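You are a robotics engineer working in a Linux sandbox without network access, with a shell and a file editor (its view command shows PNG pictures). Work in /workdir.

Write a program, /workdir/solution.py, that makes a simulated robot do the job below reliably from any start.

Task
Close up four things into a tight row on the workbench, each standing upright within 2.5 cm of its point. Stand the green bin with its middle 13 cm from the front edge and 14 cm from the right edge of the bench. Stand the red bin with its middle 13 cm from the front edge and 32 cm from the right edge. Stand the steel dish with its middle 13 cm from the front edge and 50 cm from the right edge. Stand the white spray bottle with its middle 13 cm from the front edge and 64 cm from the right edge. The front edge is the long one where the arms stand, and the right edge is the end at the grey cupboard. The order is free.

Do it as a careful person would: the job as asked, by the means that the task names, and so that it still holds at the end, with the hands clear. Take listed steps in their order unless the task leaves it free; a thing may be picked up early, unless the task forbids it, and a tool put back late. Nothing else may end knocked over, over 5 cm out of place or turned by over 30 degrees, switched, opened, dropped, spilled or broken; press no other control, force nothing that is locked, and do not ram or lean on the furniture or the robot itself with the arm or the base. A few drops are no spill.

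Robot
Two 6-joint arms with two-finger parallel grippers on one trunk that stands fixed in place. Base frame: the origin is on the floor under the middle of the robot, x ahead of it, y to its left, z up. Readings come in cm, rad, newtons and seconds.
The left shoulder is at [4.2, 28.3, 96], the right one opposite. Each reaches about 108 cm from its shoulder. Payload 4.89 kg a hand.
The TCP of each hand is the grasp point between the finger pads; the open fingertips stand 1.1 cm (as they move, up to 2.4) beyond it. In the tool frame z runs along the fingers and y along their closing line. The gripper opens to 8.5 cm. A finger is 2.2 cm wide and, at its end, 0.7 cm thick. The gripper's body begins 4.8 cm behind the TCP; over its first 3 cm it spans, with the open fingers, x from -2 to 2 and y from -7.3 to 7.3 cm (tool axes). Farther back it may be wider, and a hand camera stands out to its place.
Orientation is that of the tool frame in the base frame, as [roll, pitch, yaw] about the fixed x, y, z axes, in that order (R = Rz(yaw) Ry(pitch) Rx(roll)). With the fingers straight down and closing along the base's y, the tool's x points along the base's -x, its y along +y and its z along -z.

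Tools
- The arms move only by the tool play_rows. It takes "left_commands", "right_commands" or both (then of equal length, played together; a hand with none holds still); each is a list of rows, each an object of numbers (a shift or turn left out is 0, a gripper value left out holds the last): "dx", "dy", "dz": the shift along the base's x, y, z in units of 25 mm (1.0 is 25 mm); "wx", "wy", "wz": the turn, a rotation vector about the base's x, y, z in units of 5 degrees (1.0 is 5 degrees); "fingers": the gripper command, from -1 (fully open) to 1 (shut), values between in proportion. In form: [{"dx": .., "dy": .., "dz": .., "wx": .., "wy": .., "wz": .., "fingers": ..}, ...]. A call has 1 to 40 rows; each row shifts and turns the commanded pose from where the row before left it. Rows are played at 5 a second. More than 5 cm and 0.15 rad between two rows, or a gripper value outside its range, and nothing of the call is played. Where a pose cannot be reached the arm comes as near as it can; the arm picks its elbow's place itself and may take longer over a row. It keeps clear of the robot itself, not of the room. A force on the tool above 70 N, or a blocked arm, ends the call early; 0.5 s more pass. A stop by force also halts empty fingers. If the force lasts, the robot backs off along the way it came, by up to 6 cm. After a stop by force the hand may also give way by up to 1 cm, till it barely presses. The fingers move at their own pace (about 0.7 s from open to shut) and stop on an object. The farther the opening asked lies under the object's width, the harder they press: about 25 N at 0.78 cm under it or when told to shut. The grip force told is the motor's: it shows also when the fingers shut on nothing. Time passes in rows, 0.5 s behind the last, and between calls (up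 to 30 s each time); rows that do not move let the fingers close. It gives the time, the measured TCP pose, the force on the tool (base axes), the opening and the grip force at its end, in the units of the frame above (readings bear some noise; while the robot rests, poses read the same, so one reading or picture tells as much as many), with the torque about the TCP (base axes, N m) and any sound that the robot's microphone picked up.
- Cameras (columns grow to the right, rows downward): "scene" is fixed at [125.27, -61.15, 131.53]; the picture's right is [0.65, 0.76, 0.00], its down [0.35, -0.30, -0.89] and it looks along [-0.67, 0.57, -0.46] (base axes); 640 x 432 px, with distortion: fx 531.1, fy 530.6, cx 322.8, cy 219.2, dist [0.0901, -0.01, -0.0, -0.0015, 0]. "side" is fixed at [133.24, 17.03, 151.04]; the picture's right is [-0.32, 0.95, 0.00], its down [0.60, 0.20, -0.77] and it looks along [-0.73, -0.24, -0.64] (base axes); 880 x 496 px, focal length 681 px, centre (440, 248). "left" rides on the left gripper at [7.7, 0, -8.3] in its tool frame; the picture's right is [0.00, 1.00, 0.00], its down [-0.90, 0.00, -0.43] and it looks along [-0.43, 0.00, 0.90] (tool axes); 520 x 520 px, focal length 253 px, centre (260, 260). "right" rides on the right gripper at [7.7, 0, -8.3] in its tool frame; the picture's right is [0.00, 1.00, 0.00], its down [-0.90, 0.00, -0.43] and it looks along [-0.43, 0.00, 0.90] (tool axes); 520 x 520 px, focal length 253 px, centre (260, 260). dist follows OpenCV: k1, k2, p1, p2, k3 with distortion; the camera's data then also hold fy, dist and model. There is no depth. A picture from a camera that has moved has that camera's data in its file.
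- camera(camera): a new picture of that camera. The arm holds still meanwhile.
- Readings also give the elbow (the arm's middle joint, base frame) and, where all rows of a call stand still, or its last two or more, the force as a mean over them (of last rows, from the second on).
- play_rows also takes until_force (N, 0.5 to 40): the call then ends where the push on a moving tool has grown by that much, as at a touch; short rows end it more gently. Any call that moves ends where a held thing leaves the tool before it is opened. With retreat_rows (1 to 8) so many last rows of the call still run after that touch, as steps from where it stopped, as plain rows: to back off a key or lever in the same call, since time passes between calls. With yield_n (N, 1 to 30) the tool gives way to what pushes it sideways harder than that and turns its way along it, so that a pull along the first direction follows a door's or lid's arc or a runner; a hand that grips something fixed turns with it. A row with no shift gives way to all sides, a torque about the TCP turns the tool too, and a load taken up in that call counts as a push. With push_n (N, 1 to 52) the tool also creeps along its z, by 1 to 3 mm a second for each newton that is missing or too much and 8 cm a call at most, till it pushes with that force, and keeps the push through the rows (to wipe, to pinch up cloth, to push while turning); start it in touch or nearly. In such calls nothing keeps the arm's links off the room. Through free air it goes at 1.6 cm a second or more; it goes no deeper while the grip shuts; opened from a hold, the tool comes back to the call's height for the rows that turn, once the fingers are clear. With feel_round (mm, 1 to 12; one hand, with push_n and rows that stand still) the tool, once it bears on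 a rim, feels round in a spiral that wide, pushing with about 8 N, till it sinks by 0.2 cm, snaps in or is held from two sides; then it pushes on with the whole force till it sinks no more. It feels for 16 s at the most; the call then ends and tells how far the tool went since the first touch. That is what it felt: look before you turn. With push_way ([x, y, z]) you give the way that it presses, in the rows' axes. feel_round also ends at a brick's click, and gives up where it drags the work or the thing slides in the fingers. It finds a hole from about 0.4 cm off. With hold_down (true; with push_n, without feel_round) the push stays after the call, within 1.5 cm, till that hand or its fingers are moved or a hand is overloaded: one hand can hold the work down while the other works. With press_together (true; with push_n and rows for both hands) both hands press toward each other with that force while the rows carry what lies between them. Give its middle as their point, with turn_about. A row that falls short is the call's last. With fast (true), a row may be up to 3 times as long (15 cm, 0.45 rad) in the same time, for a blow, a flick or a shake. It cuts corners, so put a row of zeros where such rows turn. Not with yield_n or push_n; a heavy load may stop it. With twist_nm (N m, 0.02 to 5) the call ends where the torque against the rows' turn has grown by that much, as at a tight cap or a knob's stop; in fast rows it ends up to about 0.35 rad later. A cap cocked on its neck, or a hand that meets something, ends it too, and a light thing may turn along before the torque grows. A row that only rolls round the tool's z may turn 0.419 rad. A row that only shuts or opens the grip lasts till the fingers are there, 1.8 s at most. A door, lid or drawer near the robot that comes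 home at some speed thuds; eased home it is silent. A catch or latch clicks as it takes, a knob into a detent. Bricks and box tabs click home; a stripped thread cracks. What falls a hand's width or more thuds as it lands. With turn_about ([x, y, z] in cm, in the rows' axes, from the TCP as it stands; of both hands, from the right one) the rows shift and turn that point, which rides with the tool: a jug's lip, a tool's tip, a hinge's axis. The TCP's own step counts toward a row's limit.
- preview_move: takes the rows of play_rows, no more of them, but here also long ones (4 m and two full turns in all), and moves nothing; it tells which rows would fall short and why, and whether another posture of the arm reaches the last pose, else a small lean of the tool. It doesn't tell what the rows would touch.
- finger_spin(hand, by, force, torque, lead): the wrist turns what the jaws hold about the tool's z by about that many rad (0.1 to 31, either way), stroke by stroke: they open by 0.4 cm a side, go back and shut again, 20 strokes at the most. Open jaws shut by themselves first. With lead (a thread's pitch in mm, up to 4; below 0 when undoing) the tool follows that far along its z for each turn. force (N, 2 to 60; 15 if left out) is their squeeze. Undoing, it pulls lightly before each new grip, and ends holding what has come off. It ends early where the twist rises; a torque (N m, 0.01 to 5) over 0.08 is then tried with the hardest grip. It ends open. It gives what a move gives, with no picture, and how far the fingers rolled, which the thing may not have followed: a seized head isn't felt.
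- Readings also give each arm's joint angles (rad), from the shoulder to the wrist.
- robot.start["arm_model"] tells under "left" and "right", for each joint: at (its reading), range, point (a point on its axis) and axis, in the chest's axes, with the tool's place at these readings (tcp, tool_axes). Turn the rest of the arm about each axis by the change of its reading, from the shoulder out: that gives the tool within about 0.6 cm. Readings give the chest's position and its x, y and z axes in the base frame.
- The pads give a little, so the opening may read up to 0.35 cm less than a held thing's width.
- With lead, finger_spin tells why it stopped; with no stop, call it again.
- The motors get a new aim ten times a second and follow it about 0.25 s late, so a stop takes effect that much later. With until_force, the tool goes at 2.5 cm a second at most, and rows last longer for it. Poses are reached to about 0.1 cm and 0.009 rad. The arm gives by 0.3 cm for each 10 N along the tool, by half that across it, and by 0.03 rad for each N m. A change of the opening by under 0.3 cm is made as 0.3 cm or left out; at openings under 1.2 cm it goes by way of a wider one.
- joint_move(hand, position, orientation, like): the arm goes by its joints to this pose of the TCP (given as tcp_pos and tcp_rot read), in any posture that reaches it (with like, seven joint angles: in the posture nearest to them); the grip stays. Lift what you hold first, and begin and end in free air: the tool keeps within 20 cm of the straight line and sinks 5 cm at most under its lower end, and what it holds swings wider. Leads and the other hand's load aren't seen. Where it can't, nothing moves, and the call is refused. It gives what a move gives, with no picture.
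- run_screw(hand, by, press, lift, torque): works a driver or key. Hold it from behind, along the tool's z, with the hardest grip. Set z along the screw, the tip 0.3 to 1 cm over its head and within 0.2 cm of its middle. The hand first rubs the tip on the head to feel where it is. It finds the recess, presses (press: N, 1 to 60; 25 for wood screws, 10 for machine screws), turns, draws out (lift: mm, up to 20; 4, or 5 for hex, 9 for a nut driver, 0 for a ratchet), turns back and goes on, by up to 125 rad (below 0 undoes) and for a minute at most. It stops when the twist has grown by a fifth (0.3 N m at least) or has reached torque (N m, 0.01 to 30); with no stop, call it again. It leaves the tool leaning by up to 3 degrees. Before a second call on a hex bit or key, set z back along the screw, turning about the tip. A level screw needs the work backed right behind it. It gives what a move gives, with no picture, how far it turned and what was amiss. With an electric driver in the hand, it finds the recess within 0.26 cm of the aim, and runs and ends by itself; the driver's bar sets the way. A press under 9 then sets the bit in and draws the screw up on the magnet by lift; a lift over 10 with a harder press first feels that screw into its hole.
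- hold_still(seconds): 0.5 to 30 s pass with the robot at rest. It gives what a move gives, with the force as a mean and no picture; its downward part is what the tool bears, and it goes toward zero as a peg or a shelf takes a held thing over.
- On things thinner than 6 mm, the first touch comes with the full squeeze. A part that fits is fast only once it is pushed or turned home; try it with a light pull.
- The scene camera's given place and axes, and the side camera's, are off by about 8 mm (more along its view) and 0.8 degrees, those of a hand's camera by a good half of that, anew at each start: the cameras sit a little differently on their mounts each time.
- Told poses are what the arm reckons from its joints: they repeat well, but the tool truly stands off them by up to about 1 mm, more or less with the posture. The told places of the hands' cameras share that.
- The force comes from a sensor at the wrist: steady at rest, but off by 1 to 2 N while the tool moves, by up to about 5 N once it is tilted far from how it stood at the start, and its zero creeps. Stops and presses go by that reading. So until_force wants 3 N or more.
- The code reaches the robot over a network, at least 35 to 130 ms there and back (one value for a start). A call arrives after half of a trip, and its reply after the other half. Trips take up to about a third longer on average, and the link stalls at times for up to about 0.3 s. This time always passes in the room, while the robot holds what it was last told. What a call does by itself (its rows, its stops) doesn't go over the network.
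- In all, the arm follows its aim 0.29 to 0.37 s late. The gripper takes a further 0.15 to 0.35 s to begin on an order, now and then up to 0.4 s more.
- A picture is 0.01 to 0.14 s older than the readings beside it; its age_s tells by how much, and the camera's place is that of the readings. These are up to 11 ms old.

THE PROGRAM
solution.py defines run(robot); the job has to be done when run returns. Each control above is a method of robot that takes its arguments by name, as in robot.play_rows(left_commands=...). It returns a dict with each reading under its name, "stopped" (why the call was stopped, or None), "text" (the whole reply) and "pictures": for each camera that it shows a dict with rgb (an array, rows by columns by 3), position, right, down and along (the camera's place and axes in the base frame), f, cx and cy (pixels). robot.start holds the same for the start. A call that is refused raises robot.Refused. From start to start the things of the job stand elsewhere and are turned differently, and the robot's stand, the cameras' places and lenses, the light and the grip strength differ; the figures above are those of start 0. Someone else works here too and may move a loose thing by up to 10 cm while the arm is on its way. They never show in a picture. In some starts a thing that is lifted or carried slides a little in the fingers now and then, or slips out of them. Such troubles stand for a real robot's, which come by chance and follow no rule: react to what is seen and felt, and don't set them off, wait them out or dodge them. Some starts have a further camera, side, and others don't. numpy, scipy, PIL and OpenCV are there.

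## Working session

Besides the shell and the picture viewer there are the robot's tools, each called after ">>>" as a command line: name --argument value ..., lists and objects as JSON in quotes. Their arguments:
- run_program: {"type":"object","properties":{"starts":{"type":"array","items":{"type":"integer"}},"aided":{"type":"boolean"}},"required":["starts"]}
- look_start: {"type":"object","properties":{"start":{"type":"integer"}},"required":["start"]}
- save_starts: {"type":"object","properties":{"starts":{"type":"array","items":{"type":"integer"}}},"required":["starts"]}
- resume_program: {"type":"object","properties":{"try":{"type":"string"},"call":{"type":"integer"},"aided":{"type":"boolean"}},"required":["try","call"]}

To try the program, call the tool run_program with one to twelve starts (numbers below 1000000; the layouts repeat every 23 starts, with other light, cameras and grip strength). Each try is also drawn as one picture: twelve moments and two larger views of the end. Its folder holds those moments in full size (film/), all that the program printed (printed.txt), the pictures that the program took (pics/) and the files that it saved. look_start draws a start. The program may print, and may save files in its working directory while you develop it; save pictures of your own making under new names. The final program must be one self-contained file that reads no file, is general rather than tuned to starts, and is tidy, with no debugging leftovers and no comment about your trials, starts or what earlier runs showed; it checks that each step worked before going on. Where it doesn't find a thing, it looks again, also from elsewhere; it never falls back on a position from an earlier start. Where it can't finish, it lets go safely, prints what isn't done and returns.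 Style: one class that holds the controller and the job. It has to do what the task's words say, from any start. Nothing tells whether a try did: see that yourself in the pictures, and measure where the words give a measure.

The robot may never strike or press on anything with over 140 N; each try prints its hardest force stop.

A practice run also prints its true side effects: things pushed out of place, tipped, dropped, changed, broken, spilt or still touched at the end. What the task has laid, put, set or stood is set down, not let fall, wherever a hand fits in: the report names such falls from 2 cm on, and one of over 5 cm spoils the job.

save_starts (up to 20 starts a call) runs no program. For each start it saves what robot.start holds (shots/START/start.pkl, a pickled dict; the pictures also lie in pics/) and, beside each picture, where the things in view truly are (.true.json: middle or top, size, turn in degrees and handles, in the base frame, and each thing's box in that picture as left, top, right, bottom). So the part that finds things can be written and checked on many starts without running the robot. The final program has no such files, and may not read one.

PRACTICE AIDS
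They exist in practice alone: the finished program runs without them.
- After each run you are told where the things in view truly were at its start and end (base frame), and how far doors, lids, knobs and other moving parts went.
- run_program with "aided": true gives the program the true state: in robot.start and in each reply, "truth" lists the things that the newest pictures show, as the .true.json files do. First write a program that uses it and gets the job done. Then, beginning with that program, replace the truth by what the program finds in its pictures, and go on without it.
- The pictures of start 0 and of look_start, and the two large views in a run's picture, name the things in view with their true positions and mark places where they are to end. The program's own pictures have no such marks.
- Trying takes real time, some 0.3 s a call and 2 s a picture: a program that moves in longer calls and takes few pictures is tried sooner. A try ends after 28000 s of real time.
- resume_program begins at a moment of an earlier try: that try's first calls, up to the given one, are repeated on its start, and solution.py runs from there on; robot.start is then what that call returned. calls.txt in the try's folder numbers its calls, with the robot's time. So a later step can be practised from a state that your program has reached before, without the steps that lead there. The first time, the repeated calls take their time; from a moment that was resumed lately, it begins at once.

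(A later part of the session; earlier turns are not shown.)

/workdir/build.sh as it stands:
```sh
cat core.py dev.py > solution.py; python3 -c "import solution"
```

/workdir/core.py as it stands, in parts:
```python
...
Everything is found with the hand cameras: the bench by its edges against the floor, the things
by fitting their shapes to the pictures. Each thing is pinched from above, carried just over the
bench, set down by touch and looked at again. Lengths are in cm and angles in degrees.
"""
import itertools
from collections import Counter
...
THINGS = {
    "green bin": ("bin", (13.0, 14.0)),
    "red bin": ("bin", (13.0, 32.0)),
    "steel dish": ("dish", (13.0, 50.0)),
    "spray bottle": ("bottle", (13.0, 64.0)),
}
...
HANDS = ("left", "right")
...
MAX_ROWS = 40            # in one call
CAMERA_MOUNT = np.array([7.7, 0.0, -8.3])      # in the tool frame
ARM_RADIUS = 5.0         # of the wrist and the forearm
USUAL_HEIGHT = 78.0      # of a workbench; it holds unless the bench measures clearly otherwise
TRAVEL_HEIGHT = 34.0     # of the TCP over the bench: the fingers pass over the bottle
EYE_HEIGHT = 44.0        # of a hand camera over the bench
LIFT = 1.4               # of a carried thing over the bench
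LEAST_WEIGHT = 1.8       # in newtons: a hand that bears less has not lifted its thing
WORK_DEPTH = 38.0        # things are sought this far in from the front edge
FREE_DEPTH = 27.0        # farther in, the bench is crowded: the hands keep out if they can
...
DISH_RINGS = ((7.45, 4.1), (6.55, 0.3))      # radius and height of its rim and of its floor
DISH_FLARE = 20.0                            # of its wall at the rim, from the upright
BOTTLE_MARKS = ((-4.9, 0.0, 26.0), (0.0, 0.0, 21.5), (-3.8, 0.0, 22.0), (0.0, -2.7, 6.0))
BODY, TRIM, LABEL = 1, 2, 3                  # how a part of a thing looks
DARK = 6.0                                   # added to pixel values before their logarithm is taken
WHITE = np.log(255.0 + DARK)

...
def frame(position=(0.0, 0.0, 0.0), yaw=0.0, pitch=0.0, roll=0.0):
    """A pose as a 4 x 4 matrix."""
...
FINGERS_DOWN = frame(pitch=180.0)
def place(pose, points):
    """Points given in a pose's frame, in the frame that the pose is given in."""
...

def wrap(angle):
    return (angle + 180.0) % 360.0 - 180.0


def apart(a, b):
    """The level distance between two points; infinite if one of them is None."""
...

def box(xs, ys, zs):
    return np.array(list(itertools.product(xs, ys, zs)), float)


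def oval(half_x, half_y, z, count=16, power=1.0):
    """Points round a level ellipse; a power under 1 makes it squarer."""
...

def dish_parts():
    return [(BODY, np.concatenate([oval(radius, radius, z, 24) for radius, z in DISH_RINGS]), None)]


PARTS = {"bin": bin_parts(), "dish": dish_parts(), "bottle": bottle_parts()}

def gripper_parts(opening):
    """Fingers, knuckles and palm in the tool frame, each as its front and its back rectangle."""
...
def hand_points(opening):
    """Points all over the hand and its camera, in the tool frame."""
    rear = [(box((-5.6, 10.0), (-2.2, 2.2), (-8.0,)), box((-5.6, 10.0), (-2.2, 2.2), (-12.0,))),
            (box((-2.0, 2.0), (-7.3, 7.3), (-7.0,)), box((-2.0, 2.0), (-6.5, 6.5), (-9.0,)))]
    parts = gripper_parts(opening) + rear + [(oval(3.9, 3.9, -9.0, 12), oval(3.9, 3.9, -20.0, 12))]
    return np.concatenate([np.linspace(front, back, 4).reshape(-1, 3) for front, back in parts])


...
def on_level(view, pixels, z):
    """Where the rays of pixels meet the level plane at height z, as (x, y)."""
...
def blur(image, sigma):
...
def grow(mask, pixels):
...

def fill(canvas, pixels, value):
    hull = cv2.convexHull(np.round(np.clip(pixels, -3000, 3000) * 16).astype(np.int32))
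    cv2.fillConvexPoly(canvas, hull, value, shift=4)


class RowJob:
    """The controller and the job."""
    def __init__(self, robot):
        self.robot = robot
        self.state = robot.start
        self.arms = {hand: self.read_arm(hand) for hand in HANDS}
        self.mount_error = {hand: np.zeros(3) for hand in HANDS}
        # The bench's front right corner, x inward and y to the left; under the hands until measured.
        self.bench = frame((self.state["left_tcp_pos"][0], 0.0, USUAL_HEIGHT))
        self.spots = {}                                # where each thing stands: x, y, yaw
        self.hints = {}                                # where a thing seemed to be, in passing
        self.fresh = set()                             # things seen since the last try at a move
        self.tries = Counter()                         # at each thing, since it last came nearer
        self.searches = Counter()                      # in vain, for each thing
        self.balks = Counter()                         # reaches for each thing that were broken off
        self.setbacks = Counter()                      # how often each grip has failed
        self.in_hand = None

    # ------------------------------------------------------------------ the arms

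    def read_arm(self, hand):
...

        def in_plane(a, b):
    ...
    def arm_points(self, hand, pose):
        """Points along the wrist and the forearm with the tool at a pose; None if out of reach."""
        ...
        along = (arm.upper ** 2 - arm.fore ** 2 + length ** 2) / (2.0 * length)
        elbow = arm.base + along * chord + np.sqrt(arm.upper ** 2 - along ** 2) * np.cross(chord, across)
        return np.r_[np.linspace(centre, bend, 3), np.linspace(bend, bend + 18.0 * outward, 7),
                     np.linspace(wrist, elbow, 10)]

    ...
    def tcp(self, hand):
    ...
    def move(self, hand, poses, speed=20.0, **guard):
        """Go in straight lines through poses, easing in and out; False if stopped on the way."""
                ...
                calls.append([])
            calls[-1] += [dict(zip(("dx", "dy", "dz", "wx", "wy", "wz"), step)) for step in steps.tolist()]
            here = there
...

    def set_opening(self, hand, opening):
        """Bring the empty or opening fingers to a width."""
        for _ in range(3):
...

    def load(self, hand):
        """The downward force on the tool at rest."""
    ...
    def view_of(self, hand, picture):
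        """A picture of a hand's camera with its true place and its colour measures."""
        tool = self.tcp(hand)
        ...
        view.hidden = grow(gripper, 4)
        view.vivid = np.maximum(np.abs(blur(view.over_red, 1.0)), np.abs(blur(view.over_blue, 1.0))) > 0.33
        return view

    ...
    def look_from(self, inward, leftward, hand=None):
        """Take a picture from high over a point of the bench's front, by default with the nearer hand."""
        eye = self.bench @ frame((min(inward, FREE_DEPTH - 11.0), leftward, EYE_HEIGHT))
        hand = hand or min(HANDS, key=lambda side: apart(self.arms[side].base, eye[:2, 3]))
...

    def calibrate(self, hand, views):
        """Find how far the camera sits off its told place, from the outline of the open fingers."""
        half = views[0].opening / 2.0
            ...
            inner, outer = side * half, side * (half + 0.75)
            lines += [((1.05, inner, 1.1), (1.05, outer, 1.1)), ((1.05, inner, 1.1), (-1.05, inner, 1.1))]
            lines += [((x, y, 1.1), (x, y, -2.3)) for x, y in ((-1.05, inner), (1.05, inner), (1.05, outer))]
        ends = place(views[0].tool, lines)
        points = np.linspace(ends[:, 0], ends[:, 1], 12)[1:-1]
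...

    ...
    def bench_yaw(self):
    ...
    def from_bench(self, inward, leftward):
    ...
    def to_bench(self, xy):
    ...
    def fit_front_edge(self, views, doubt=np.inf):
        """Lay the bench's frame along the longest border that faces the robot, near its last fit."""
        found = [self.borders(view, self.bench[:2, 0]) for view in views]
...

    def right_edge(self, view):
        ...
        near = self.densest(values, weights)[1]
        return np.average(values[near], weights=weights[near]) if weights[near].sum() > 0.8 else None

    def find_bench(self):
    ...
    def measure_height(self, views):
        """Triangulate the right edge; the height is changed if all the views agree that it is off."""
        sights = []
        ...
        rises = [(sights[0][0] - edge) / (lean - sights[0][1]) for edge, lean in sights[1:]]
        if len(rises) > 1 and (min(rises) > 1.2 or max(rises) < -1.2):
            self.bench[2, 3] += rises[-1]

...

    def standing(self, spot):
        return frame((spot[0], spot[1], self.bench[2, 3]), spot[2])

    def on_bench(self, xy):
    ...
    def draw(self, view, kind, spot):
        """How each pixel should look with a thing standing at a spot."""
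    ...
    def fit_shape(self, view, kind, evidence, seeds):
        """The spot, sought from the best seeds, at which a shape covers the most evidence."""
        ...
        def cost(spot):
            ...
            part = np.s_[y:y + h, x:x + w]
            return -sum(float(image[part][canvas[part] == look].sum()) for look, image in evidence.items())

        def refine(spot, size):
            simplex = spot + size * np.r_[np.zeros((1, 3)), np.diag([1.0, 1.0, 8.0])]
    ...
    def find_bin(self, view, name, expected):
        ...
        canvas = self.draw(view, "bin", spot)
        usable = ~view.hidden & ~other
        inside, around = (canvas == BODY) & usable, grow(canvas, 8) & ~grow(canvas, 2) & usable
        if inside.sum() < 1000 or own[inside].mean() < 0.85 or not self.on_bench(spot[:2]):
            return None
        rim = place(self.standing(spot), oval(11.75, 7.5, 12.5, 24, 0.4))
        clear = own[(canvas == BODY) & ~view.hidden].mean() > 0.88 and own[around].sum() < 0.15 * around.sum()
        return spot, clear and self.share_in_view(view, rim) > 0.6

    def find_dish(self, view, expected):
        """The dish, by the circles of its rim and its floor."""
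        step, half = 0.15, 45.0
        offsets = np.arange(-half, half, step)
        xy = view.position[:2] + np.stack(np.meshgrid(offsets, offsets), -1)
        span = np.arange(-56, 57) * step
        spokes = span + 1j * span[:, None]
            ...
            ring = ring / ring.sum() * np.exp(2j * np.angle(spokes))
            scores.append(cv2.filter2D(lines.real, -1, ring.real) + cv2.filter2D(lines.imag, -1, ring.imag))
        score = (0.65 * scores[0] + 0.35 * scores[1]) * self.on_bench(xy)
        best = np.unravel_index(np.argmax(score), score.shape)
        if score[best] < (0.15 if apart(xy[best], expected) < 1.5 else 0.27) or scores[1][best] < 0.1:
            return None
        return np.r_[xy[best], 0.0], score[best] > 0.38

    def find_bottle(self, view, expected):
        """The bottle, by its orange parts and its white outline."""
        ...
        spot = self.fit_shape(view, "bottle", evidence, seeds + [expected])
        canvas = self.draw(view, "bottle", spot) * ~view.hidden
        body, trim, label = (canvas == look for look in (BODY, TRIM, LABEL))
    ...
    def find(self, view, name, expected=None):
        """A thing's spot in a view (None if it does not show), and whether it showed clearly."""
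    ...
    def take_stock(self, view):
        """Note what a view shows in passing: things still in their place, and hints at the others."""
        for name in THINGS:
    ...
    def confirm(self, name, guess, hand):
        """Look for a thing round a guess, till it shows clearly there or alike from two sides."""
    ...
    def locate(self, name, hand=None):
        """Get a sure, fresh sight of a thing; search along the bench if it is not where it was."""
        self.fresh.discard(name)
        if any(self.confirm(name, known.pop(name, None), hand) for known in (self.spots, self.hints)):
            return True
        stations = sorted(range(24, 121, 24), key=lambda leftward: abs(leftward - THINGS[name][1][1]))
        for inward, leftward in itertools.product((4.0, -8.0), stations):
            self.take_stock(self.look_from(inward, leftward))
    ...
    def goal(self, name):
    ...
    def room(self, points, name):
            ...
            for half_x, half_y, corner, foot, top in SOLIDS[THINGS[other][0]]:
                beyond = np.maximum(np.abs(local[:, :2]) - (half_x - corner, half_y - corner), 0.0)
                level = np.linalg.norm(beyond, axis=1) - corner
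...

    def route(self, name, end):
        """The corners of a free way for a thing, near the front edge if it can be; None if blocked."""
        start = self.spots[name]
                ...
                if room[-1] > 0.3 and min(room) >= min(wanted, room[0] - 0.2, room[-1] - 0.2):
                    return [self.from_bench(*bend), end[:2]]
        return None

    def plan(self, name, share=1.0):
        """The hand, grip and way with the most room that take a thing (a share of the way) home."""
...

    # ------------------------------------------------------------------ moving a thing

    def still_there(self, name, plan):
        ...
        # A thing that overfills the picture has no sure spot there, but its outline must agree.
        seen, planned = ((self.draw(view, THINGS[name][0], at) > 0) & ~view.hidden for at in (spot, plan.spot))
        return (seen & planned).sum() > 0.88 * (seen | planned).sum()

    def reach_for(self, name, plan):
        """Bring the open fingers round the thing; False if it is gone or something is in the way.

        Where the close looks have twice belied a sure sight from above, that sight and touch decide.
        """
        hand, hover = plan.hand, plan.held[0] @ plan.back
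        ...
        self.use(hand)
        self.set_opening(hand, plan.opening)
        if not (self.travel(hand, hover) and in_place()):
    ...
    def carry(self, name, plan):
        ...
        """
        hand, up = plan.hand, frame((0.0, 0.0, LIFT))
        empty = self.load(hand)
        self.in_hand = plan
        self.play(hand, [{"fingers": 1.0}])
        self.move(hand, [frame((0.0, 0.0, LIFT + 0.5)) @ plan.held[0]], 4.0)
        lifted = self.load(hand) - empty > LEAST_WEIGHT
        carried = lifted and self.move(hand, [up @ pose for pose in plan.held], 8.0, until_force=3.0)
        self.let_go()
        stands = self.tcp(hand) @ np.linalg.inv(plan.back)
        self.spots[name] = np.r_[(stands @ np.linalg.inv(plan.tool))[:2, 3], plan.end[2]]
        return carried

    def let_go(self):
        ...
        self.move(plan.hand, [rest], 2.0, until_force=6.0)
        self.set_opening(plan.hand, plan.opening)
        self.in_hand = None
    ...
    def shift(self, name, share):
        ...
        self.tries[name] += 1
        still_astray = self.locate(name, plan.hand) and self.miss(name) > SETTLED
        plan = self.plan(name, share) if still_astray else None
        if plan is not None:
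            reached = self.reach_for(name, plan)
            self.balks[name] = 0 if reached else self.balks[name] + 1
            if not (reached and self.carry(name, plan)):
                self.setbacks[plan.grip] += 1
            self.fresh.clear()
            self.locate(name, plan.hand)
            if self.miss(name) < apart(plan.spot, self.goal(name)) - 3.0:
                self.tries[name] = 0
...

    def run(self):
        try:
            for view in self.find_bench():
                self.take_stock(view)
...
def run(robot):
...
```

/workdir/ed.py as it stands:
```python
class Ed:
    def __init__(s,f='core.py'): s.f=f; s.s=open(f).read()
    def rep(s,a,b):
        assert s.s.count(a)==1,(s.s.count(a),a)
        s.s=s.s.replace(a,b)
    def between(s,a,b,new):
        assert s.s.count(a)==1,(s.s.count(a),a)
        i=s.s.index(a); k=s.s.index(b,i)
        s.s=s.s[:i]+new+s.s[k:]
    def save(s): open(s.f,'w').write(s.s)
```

```bash
cd /workdir && cp core.py core_v5.py && cat > /tmp/p4.py <<'E'
import sys; sys.path.insert(0,'/workdir')
from ed import Ed
e=Ed()
e.rep('''by fitting their shapes to the pictures. Each thing is pinched from above, carried just over the
bench, set down by touch and looked at again. Lengths are in cm and angles in degrees.
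''','''by fitting their shapes to the pictures. Each thing is pinched from above, carried just over the
bench and set down by touch. After every move all four are looked at again, so a thing that has
slipped or been moved is simply taken up anew. Lengths are in cm and angles in degrees.
''')
e.rep('''CAMERA_MOUNT = np.array([7.7, 0.0, -8.3])      # in the tool frame
ARM_RADIUS = 5.0         # of the wrist and the forearm
''','''ROW_KEYS = ("dx", "dy", "dz", "wx", "wy", "wz")
CAMERA_MOUNT = np.array([7.7, 0.0, -8.3])      # in the tool frame
ARM_RADIUS = 5.0         # of the wrist and the forearm
''')
e.rep('''EYE_HEIGHT = 44.0        # of a hand camera over the bench
''','''EYE_HEIGHT = 44.0        # of a hand camera over the bench
EYE_DEPTH = 16.0         # a hand camera goes no farther in from the front edge
''')
e.rep('''BOTTLE_MARKS = ((-4.9''','''# The bottle's orange parts: nozzle, collar, trigger and label.
BOTTLE_MARKS = ((-4.9''')
e.rep('''DARK = 6.0                                   # added to pixel values before their logarithm is taken
''','''DARK = 6.0                                   # added to pixel values before taking their logarithm
''')
e.rep('''def wrap(angle):
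''','''def wrap(angle):
    """The same angle between -180 and 180."""
''')
e.rep('''def box(xs, ys, zs):
''','''def box(xs, ys, zs):
    """All points with the given coordinates."""
''')
e.rep('''def dish_parts():
    return [(BODY, np.concatenate([oval(radius, radius, z, 24) for radius, z in DISH_RINGS]), None)]
''','''def dish_parts():
    """The dish as one convex part."""
    rings = [oval(radius, radius, z, 24) for radius, z in DISH_RINGS]
    return [(BODY, np.concatenate(rings), None)]
''')
e.rep('''    rear = [(box((-5.6, 10.0), (-2.2, 2.2), (-8.0,)), box((-5.6, 10.0), (-2.2, 2.2), (-12.0,))),
            (box((-2.0, 2.0), (-7.3, 7.3), (-7.0,)), box((-2.0, 2.0), (-6.5, 6.5), (-9.0,)))]
    parts = gripper_parts(opening) + rear + [(oval(3.9, 3.9, -9.0, 12), oval(3.9, 3.9, -20.0, 12))]
''','''    parts = gripper_parts(opening) + [
        (box((-5.6, 10.0), (-2.2, 2.2), (-8.0,)), box((-5.6, 10.0), (-2.2, 2.2), (-12.0,))),
        (box((-2.0, 2.0), (-7.3, 7.3), (-7.0,)), box((-2.0, 2.0), (-6.5, 6.5), (-9.0,))),
        (oval(3.9, 3.9, -9.0, 12), oval(3.9, 3.9, -20.0, 12)),
    ]
''')
e.rep('''def fill(canvas, pixels, value):
''','''def fill(canvas, pixels, value):
    """Paint the convex hull of some pixels."""
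''')
e.between('''        # The bench's front right corner''','''    # ------------------------------------------------------------------ the arms''','''        # The bench's front right corner, x inward and y leftward; under the hands until measured.
        self.bench = frame((self.state["left_tcp_pos"][0], 0.0, USUAL_HEIGHT))
        self.spots = {}              # where each thing stands: x, y, yaw
        self.hints = {}              # where a thing seemed to be, seen in passing
        self.fresh = set()           # the things seen since the last reach
        self.tries = Counter()       # at each thing, since it last came nearer to its point
        self.searches = Counter()    # in vain, for each thing
        self.balks = Counter()       # reaches for each thing that were broken off in a row
        self.setbacks = Counter()    # how often each grip has failed
        self.in_hand = None          # the plan under way while the fingers are shut

''')
e.rep('''        elbow = arm.base + along * chord + np.sqrt(arm.upper ** 2 - along ** 2) * np.cross(chord, across)
''','''        over = np.sqrt(arm.upper ** 2 - along ** 2)
        elbow = arm.base + along * chord + over * np.cross(chord, across)
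''')
e.rep('''dict(zip(("dx", "dy", "dz", "wx", "wy", "wz"), step))''','dict(zip(ROW_KEYS, step))')
e.rep('''        """Bring the empty or opening fingers to a width."""''','''        """Bring the fingers to a width."""''')
e.rep('''        """A picture of a hand's camera with its true place and its colour measures."""''','''        """A picture of a hand's camera, with the camera's true place and measures of colour.

        The measures are logarithms: of the brightness, and of green over red and over blue.
        """''')
e.rep('''        view.vivid = np.maximum(np.abs(blur(view.over_red, 1.0)), np.abs(blur(view.over_blue, 1.0))) > 0.33
''','''        view.vivid = np.maximum(abs(blur(view.over_red, 1.0)), abs(blur(view.over_blue, 1.0))) > 0.33
'''.replace("np.maximum(abs(blur(view.over_red, 1.0)), abs(blur(view.over_blue, 1.0))) > 0.33","np.abs([blur(view.over_red, 1.0), blur(view.over_blue, 1.0)]).max(0) > 0.33"))
e.rep('''        """Take a picture from high over a point of the bench's front, by default with the nearer hand."""
        eye = self.bench @ frame((min(inward, FREE_DEPTH - 11.0), leftward, EYE_HEIGHT))''','''        """Take a picture from high over a point of the bench, by default with the nearer hand."""
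        eye = self.bench @ frame((min(inward, EYE_DEPTH), leftward, EYE_HEIGHT))''')
e.rep('''        """Find how far the camera sits off its told place, from the outline of the open fingers."""''','''        """Find how far a camera sits off its told place, from the outline of the open fingers."""''')
e.rep('''            lines += [((1.05, inner, 1.1), (1.05, outer, 1.1)), ((1.05, inner, 1.1), (-1.05, inner, 1.1))]
            lines += [((x, y, 1.1), (x, y, -2.3)) for x, y in ((-1.05, inner), (1.05, inner), (1.05, outer))]
''','''            tip = [(-1.05, inner, 1.1), (1.05, inner, 1.1), (1.05, outer, 1.1)]
            lines += list(zip(tip, tip[1:])) + [((x, y, z), (x, y, -2.3)) for x, y, z in tip]
''')
e.rep('''        """Lay the bench's frame along the longest border that faces the robot, near its last fit."""''','''        """Lay the bench's frame along the longest border facing the robot, near its last fit."""''')
e.rep('''        return np.average(values[near], weights=weights[near]) if weights[near].sum() > 0.8 else None
''','''        if weights[near].sum() <= 0.8:
            return None
        return np.average(values[near], weights=weights[near])
''')
e.rep('''        """Triangulate the right edge; the height is changed if all the views agree that it is off."""''','''        """Triangulate the right edge; the height changes if all views agree that it is off."""''')
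e.rep('(min(rises) > 1.2 or max(rises) < -1.2)','(min(rises) > 1.5 or max(rises) < -1.5)')
e.rep('''    def standing(self, spot):
''','''    def standing(self, spot):
        """The pose of a thing that stands at a spot."""
''')
e.rep('''            return -sum(float(image[part][canvas[part] == look].sum()) for look, image in evidence.items())
''','''            return -sum(float(image[part][canvas[part] == look].sum())
                        for look, image in evidence.items())
''')
e.rep('''        usable = ~view.hidden & ~other
        inside, around = (canvas == BODY) & usable, grow(canvas, 8) & ~grow(canvas, 2) & usable
        if inside.sum() < 1000 or own[inside].mean() < 0.85 or not self.on_bench(spot[:2]):
            return None
        rim = place(self.standing(spot), oval(11.75, 7.5, 12.5, 24, 0.4))
        clear = own[(canvas == BODY) & ~view.hidden].mean() > 0.88 and own[around].sum() < 0.15 * around.sum()
''','''        body = (canvas == BODY) & ~view.hidden
        inside = body & ~other
        if inside.sum() < 1000 or own[inside].mean() < 0.85 or not self.on_bench(spot[:2]):
            return None
        around = grow(canvas, 8) & ~grow(canvas, 2) & ~view.hidden & ~other
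        rim = place(self.standing(spot), oval(11.75, 7.5, 12.5, 24, 0.4))
        clear = own[body].mean() > 0.88 and own[around].sum() < 0.15 * around.sum()
''')
e.rep('''        """The dish, by the circles of its rim and its floor."""''','''        """The dish, by the circles of its rim and its floor.

        The picture is mapped onto the level of each circle, and every point there is scored by
        how much of the circle round it runs along fine lines.
        """''')
e.rep('''            scores.append(cv2.filter2D(lines.real, -1, ring.real) + cv2.filter2D(lines.imag, -1, ring.imag))
''','''            scores.append(cv2.filter2D(lines.real, -1, ring.real)
                          + cv2.filter2D(lines.imag, -1, ring.imag))
''')
e.rep('''        if score[best] < (0.15 if apart(xy[best], expected) < 1.5 else 0.27) or scores[1][best] < 0.1:
''','''        enough = 0.15 if apart(xy[best], expected) < 1.5 else 0.27
        if score[best] < enough or scores[1][best] < 0.1:
''')
e.between('    def find_bottle(self, view, expected):','        canvas = self.draw(view, "bottle", spot)','''    def bottle_colours(self, view):
        """Which pixels are orange, which are brighter than the bench, and how white each looks."""
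        over_red, over_blue = blur(view.over_red, 0.7), blur(view.over_blue, 0.7)
        light = blur(view.light, 0.7)
        plain = np.maximum(np.abs(over_red), np.abs(over_blue)) < 0.2
        pixels = np.argwhere(plain & ~view.hidden)
        top = tuple(pixels[self.on_bench(on_level(view, pixels[:, ::-1], self.bench[2, 3]))].T)
        if len(top[0]) < 500:
            return np.zeros((3, *light.shape), bool)
        # The grey top shows the camera's colour cast, which glare bleaches out.
        unclipped = np.clip((WHITE - light) / 0.25, 0.0, 1.0)
        over_red = over_red - unclipped * np.median(over_red[top])
        over_blue = over_blue - unclipped * np.median(over_blue[top])
        orange = (over_blue > 0.13) & (-2.0 * over_blue < over_red) & (over_red < 0.45 * over_blue)
        orange &= (light > 3.7) & ~view.hidden
        plain &= ~orange
        bright = plain & (light > np.median(light[top]) + 0.04)
        white = np.tanh((light - blur(light, 5.0)) / 0.05) * plain - 0.6 * ~bright - 0.6 * ~plain
        return orange, bright, white

    def find_bottle(self, view, expected):
        """The bottle, by its orange parts and its white outline."""
        orange, bright, white = self.bottle_colours(view)
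        blobs, seeds = self.blobs(orange, 25), []
        for blob, mark, yaw in itertools.product(blobs, BOTTLE_MARKS, range(0, 360, 30)):
            xy = on_level(view, blob, self.bench[2, 3] + mark[2]) - place(frame(yaw=yaw), mark)[:2]
            if self.on_bench(xy):
                seeds.append((*xy, yaw))
        if not seeds:
            return None
        evidence = {BODY: white, TRIM: np.where(orange, 2.5, -2.0),
                    LABEL: np.where(orange, 2.0, -0.5)}
        spot = self.fit_shape(view, "bottle", evidence, seeds + [expected])
''')
e.rep('''        """Note what a view shows in passing: things still in their place, and hints at the others."""''','''        """Note what a view shows in passing: things still in place, and hints at the others."""''')
e.rep('''        """Get a sure, fresh sight of a thing; search along the bench if it is not where it was."""
        self.fresh.discard(name)
        if any(self.confirm(name, known.pop(name, None), hand) for known in (self.spots, self.hints)):
            return True
        stations = sorted(range(24, 121, 24), key=lambda leftward: abs(leftward - THINGS[name][1][1]))
''','''        """Get a sure, fresh sight of a thing; search the bench if it is not where it was."""
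        self.fresh.discard(name)
        for guesses in (self.spots, self.hints):
            if self.confirm(name, guesses.pop(name, None), hand):
                return True
        stations = sorted(range(24, 121, 24), key=lambda y: abs(y - THINGS[name][1][1]))
''')
e.between('''                beyond = np.maximum(np.abs(local''','''    def route(self, name, end):''','''                beyond = np.abs(local[:, :2]) - (half_x - corner, half_y - corner)
                aside = np.linalg.norm(np.maximum(beyond, 0.0), axis=1) - corner
                above = np.maximum(foot - local[:, 2], local[:, 2] - top)
                gaps = np.where(above > 0.0, np.hypot(np.maximum(aside, 0.0), above), aside)
                least = min(least, gaps.min())
        return least

    def grips(self, name):
        """Ways to hold a thing: a bin or the dish by its wall, the bottle by the sides of its head.

        Each has the tool's pose in the thing's frame, the opening, how far the TCP lies under the
        thing's top, that frame's yaw at the start and at the end of the way, and a cost.
        """
        def grip(tool, opening, depth, yaws, cost):
            return SimpleNamespace(tool=tool, opening=opening, depth=depth, yaws=yaws, cost=cost)

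        kind, yaw, square = THINGS[name][0], self.spots[name][2], self.bench_yaw()
        if kind == "dish":
            turns = range(0, 121, 30)
            for side, first, last in itertools.product((-1, 1), turns, turns):
                tool = frame((0.0, 7.3 * side, 4.4), roll=-DISH_FLARE * side) @ FINGERS_DOWN
                cost = 0.004 * abs(first - last) + 0.002 * (first + last)
                yield grip(tool, 4.5, 0.2, (square + side * first, square + side * last), cost)
            return
        flip = 0.0 if abs(wrap(yaw - square)) <= 90.0 else 180.0
        yaws = (yaw, square + flip)
        for lean in (0.0, 8.0, 16.0):
            hang = frame(yaw=flip, pitch=-lean) @ FINGERS_DOWN
            if kind == "bottle":
                yield grip(frame((0.0, 0.0, 25.4)) @ hang, 7.0, 1.6, yaws, 0.03 * lean)
                continue
            for side in (-1, 1):
                for opening, depth, cost in ((4.5, 1.8, 0.0), (2.2, 0.4, 0.6)):
                    tool = frame((0.3, 7.3 * side, 12.5 - depth), roll=-2.0 * side) @ hang
                    yield grip(tool, opening, depth, yaws, cost + 0.03 * lean)

''')
e.rep('''        """The corners of a free way for a thing, near the front edge if it can be; None if blocked."""''','''        """The corners of a free way for a thing, if possible near the front; None if blocked."""''')
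e.rep("return [self.from_bench(*bend), end[:2]]","return np.array([start[:2], self.from_bench(*bend), end[:2]])")
e.between('    def plan(self, name, share=1.0):','    # ------------------------------------------------------------------ moving a thing','''    def options(self, name, grip, route):
        """A scored plan for each hand that has the reach and the room for a grip along a route."""
        first, last = grip.yaws
        corners = np.c_[route, first + wrap(last - first) * np.array([0.0, 0.5, 1.0])]
        held = [self.standing(spot) @ grip.tool for spot in corners]
        back = frame((0.0, 0.0, -(grip.depth + 5.0)))
        way = np.linspace(corners[:-1], corners[1:], 3).reshape(-1, 3)
        poses = [held[0] @ back, held[-1] @ back] + [self.standing(at) @ grip.tool for at in way]
        shell = hand_points(grip.opening)
        swept = np.concatenate([place(pose, shell) for pose in poses])
        hand_room = min(3.5, self.room(swept, name))
        too_deep = max(0.0, self.to_bench(swept[:, :2])[:, 0].max() - FREE_DEPTH)
        for hand in HANDS:
            links = [self.arm_points(hand, pose) for pose in poses]
            if any(link is None for link in links):
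                continue
            arm_room = min(12.0, self.room(np.concatenate(links), name) - ARM_RADIUS)
            room = min(hand_room, arm_room)
            stretch = max(apart(pose[:2, 3], self.arms[hand].base) for pose in held)
            key = (name, hand, grip.tool.tobytes())
            cost = grip.cost + 0.2 * too_deep + 0.01 * stretch + 0.2 * self.setbacks[key]
            if room > 0.2:
                yield SimpleNamespace(
                    score=room + 0.08 * arm_room - cost, key=key, hand=hand, grip=grip,
                    held=held, back=back, spot=self.spots[name], end=corners[-1])

    def plan(self, name, share):
        """The best hand, grip and way to take a thing a share of the way home; None if blocked."""
        start = self.spots[name]
        end = start[:2] + share * (self.goal(name) - start[:2])
        plans, routes = [], {}
        for grip in self.grips(name):
            yaw = start[2] if THINGS[name][0] == "dish" else grip.yaws[1]
            if yaw not in routes:
                routes[yaw] = self.route(name, np.r_[end, yaw])
            if routes[yaw] is not None:
                plans += self.options(name, grip, routes[yaw])
        return max(plans, key=lambda plan: plan.score, default=None)

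''')
e.rep('''        seen, planned = ((self.draw(view, THINGS[name][0], at) > 0) & ~view.hidden for at in (spot, plan.spot))
''','''        seen, planned = ((self.draw(view, THINGS[name][0], at) > 0) & ~view.hidden
                         for at in (spot, plan.spot))
''')
e.rep('''        """Bring the open fingers round the thing; False if it is gone or something is in the way.

        Where the close looks have twice belied a sure sight from above, that sight and touch decide.
''','''        """Bring the open fingers round a thing; False if it is gone or something is in the way.

        Where close looks have twice belied a sure sight from above, that sight and touch decide.
''')
e.rep('self.set_opening(hand, plan.opening)','self.set_opening(hand, plan.grip.opening)')
e.rep('self.set_opening(plan.hand, plan.opening)','self.set_opening(plan.hand, plan.grip.opening)')
e.rep('''        hand, up = plan.hand, frame((0.0, 0.0, LIFT))
''','''        hand = plan.hand
        way = [frame((0.0, 0.0, LIFT)) @ pose for pose in plan.held]
''')
e.rep('self.move(hand, [frame((0.0, 0.0, LIFT + 0.5)) @ plan.held[0]], 4.0)','self.move(hand, [frame((0.0, 0.0, 0.5)) @ way[0]], 4.0)')
e.rep('self.move(hand, [up @ pose for pose in plan.held], 8.0, until_force=3.0)','self.move(hand, way, 8.0, until_force=3.0)')
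e.rep('''        stands = self.tcp(hand) @ np.linalg.inv(plan.back)
        self.spots[name] = np.r_[(stands @ np.linalg.inv(plan.tool))[:2, 3], plan.end[2]]
''','''        stands = self.tcp(hand) @ np.linalg.inv(plan.grip.tool @ plan.back)
        self.spots[name] = np.r_[stands[:2, 3], plan.end[2]]
''')
e.rep('self.setbacks[plan.grip] += 1','self.setbacks[plan.key] += 1')
e.rep('''            reached = self.reach_for(name, plan)
''','''            self.fresh.clear()
            reached = self.reach_for(name, plan)
''')
e.rep('''            self.fresh.clear()
            self.locate(name, plan.hand)''','''            self.locate(name, plan.hand)''')
e.rep('''    def run(self):
        try:''','''    def run(self):
        """Do the job, take the hands away and say how each thing stands."""
        try:''')
e.save()
e=Ed('dev.py'); e.rep('plan.opening','plan.grip.opening'); e.save()
E
python3 /tmp/p4.py && awk 'length>100{print FNR": "length": "$0}' core.py; python3 -m pyflakes core.py 2>&1 | head; cat > cmp.py <<'E'
import vlog, core, core_v5, numpy as np, cv2, sys
from types import SimpleNamespace
L=vlog.load(sys.argv[1]); bad=0
def mk(m,e):
    j=m.RowJob(SimpleNamespace(start=L['start'])); j.state=e['state']; j.bench=e['bench'].copy(); j.mount_error=dict(e['mount']); j.spots=dict(e['spots'])
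    p=dict(e['pic']); p['rgb']=cv2.imdecode(p['rgb'],1); return j,j.view_of(e['hand'],p)
for k,e in enumerate(L['log']):
    (a,va),(b,vb)=mk(core,e),mk(core_v5,e)
    if k<2:
        a.calibrate(e['hand'],[va]); b.calibrate(e['hand'],[vb]); print(a.mount_error[e['hand']]-b.mount_error[e['hand']])
    if k<7 or k%2: continue
    for n in core.THINGS:
        x,y=a.find(va,n,a.spots.get(n)),b.find(vb,n,b.spots.get(n))
        if x[1]!=y[1] or (x[0] is None)!=(y[0] is None) or (x[0] is not None and not np.allclose(x[0],y[0])): print('find',k,n,x,y); bad+=1
        if n in a.spots:
            x,y=a.plan(n,1.0),b.plan(n,1.0)
            if (x is None)!=(y is None) or (x and (abs(x.score-y.score)>1e-6 or not np.allclose(x.held,y.held))): print('plan',k,n,x and x.score,y and y.score); bad+=1
print('differences',bad)
E
python3 cmp.py runs/013_start23; python3 cmp.py runs/013_start31
```

```text
python3.13: No module named pyflakes
[0. 0. 0.]
[0. 0. 0.]
differences 0
[0. 0. 0.]
[0. 0. 0.]
differences 0
```

```bash
cd /workdir && sh build.sh
```

```text
(no output)
```

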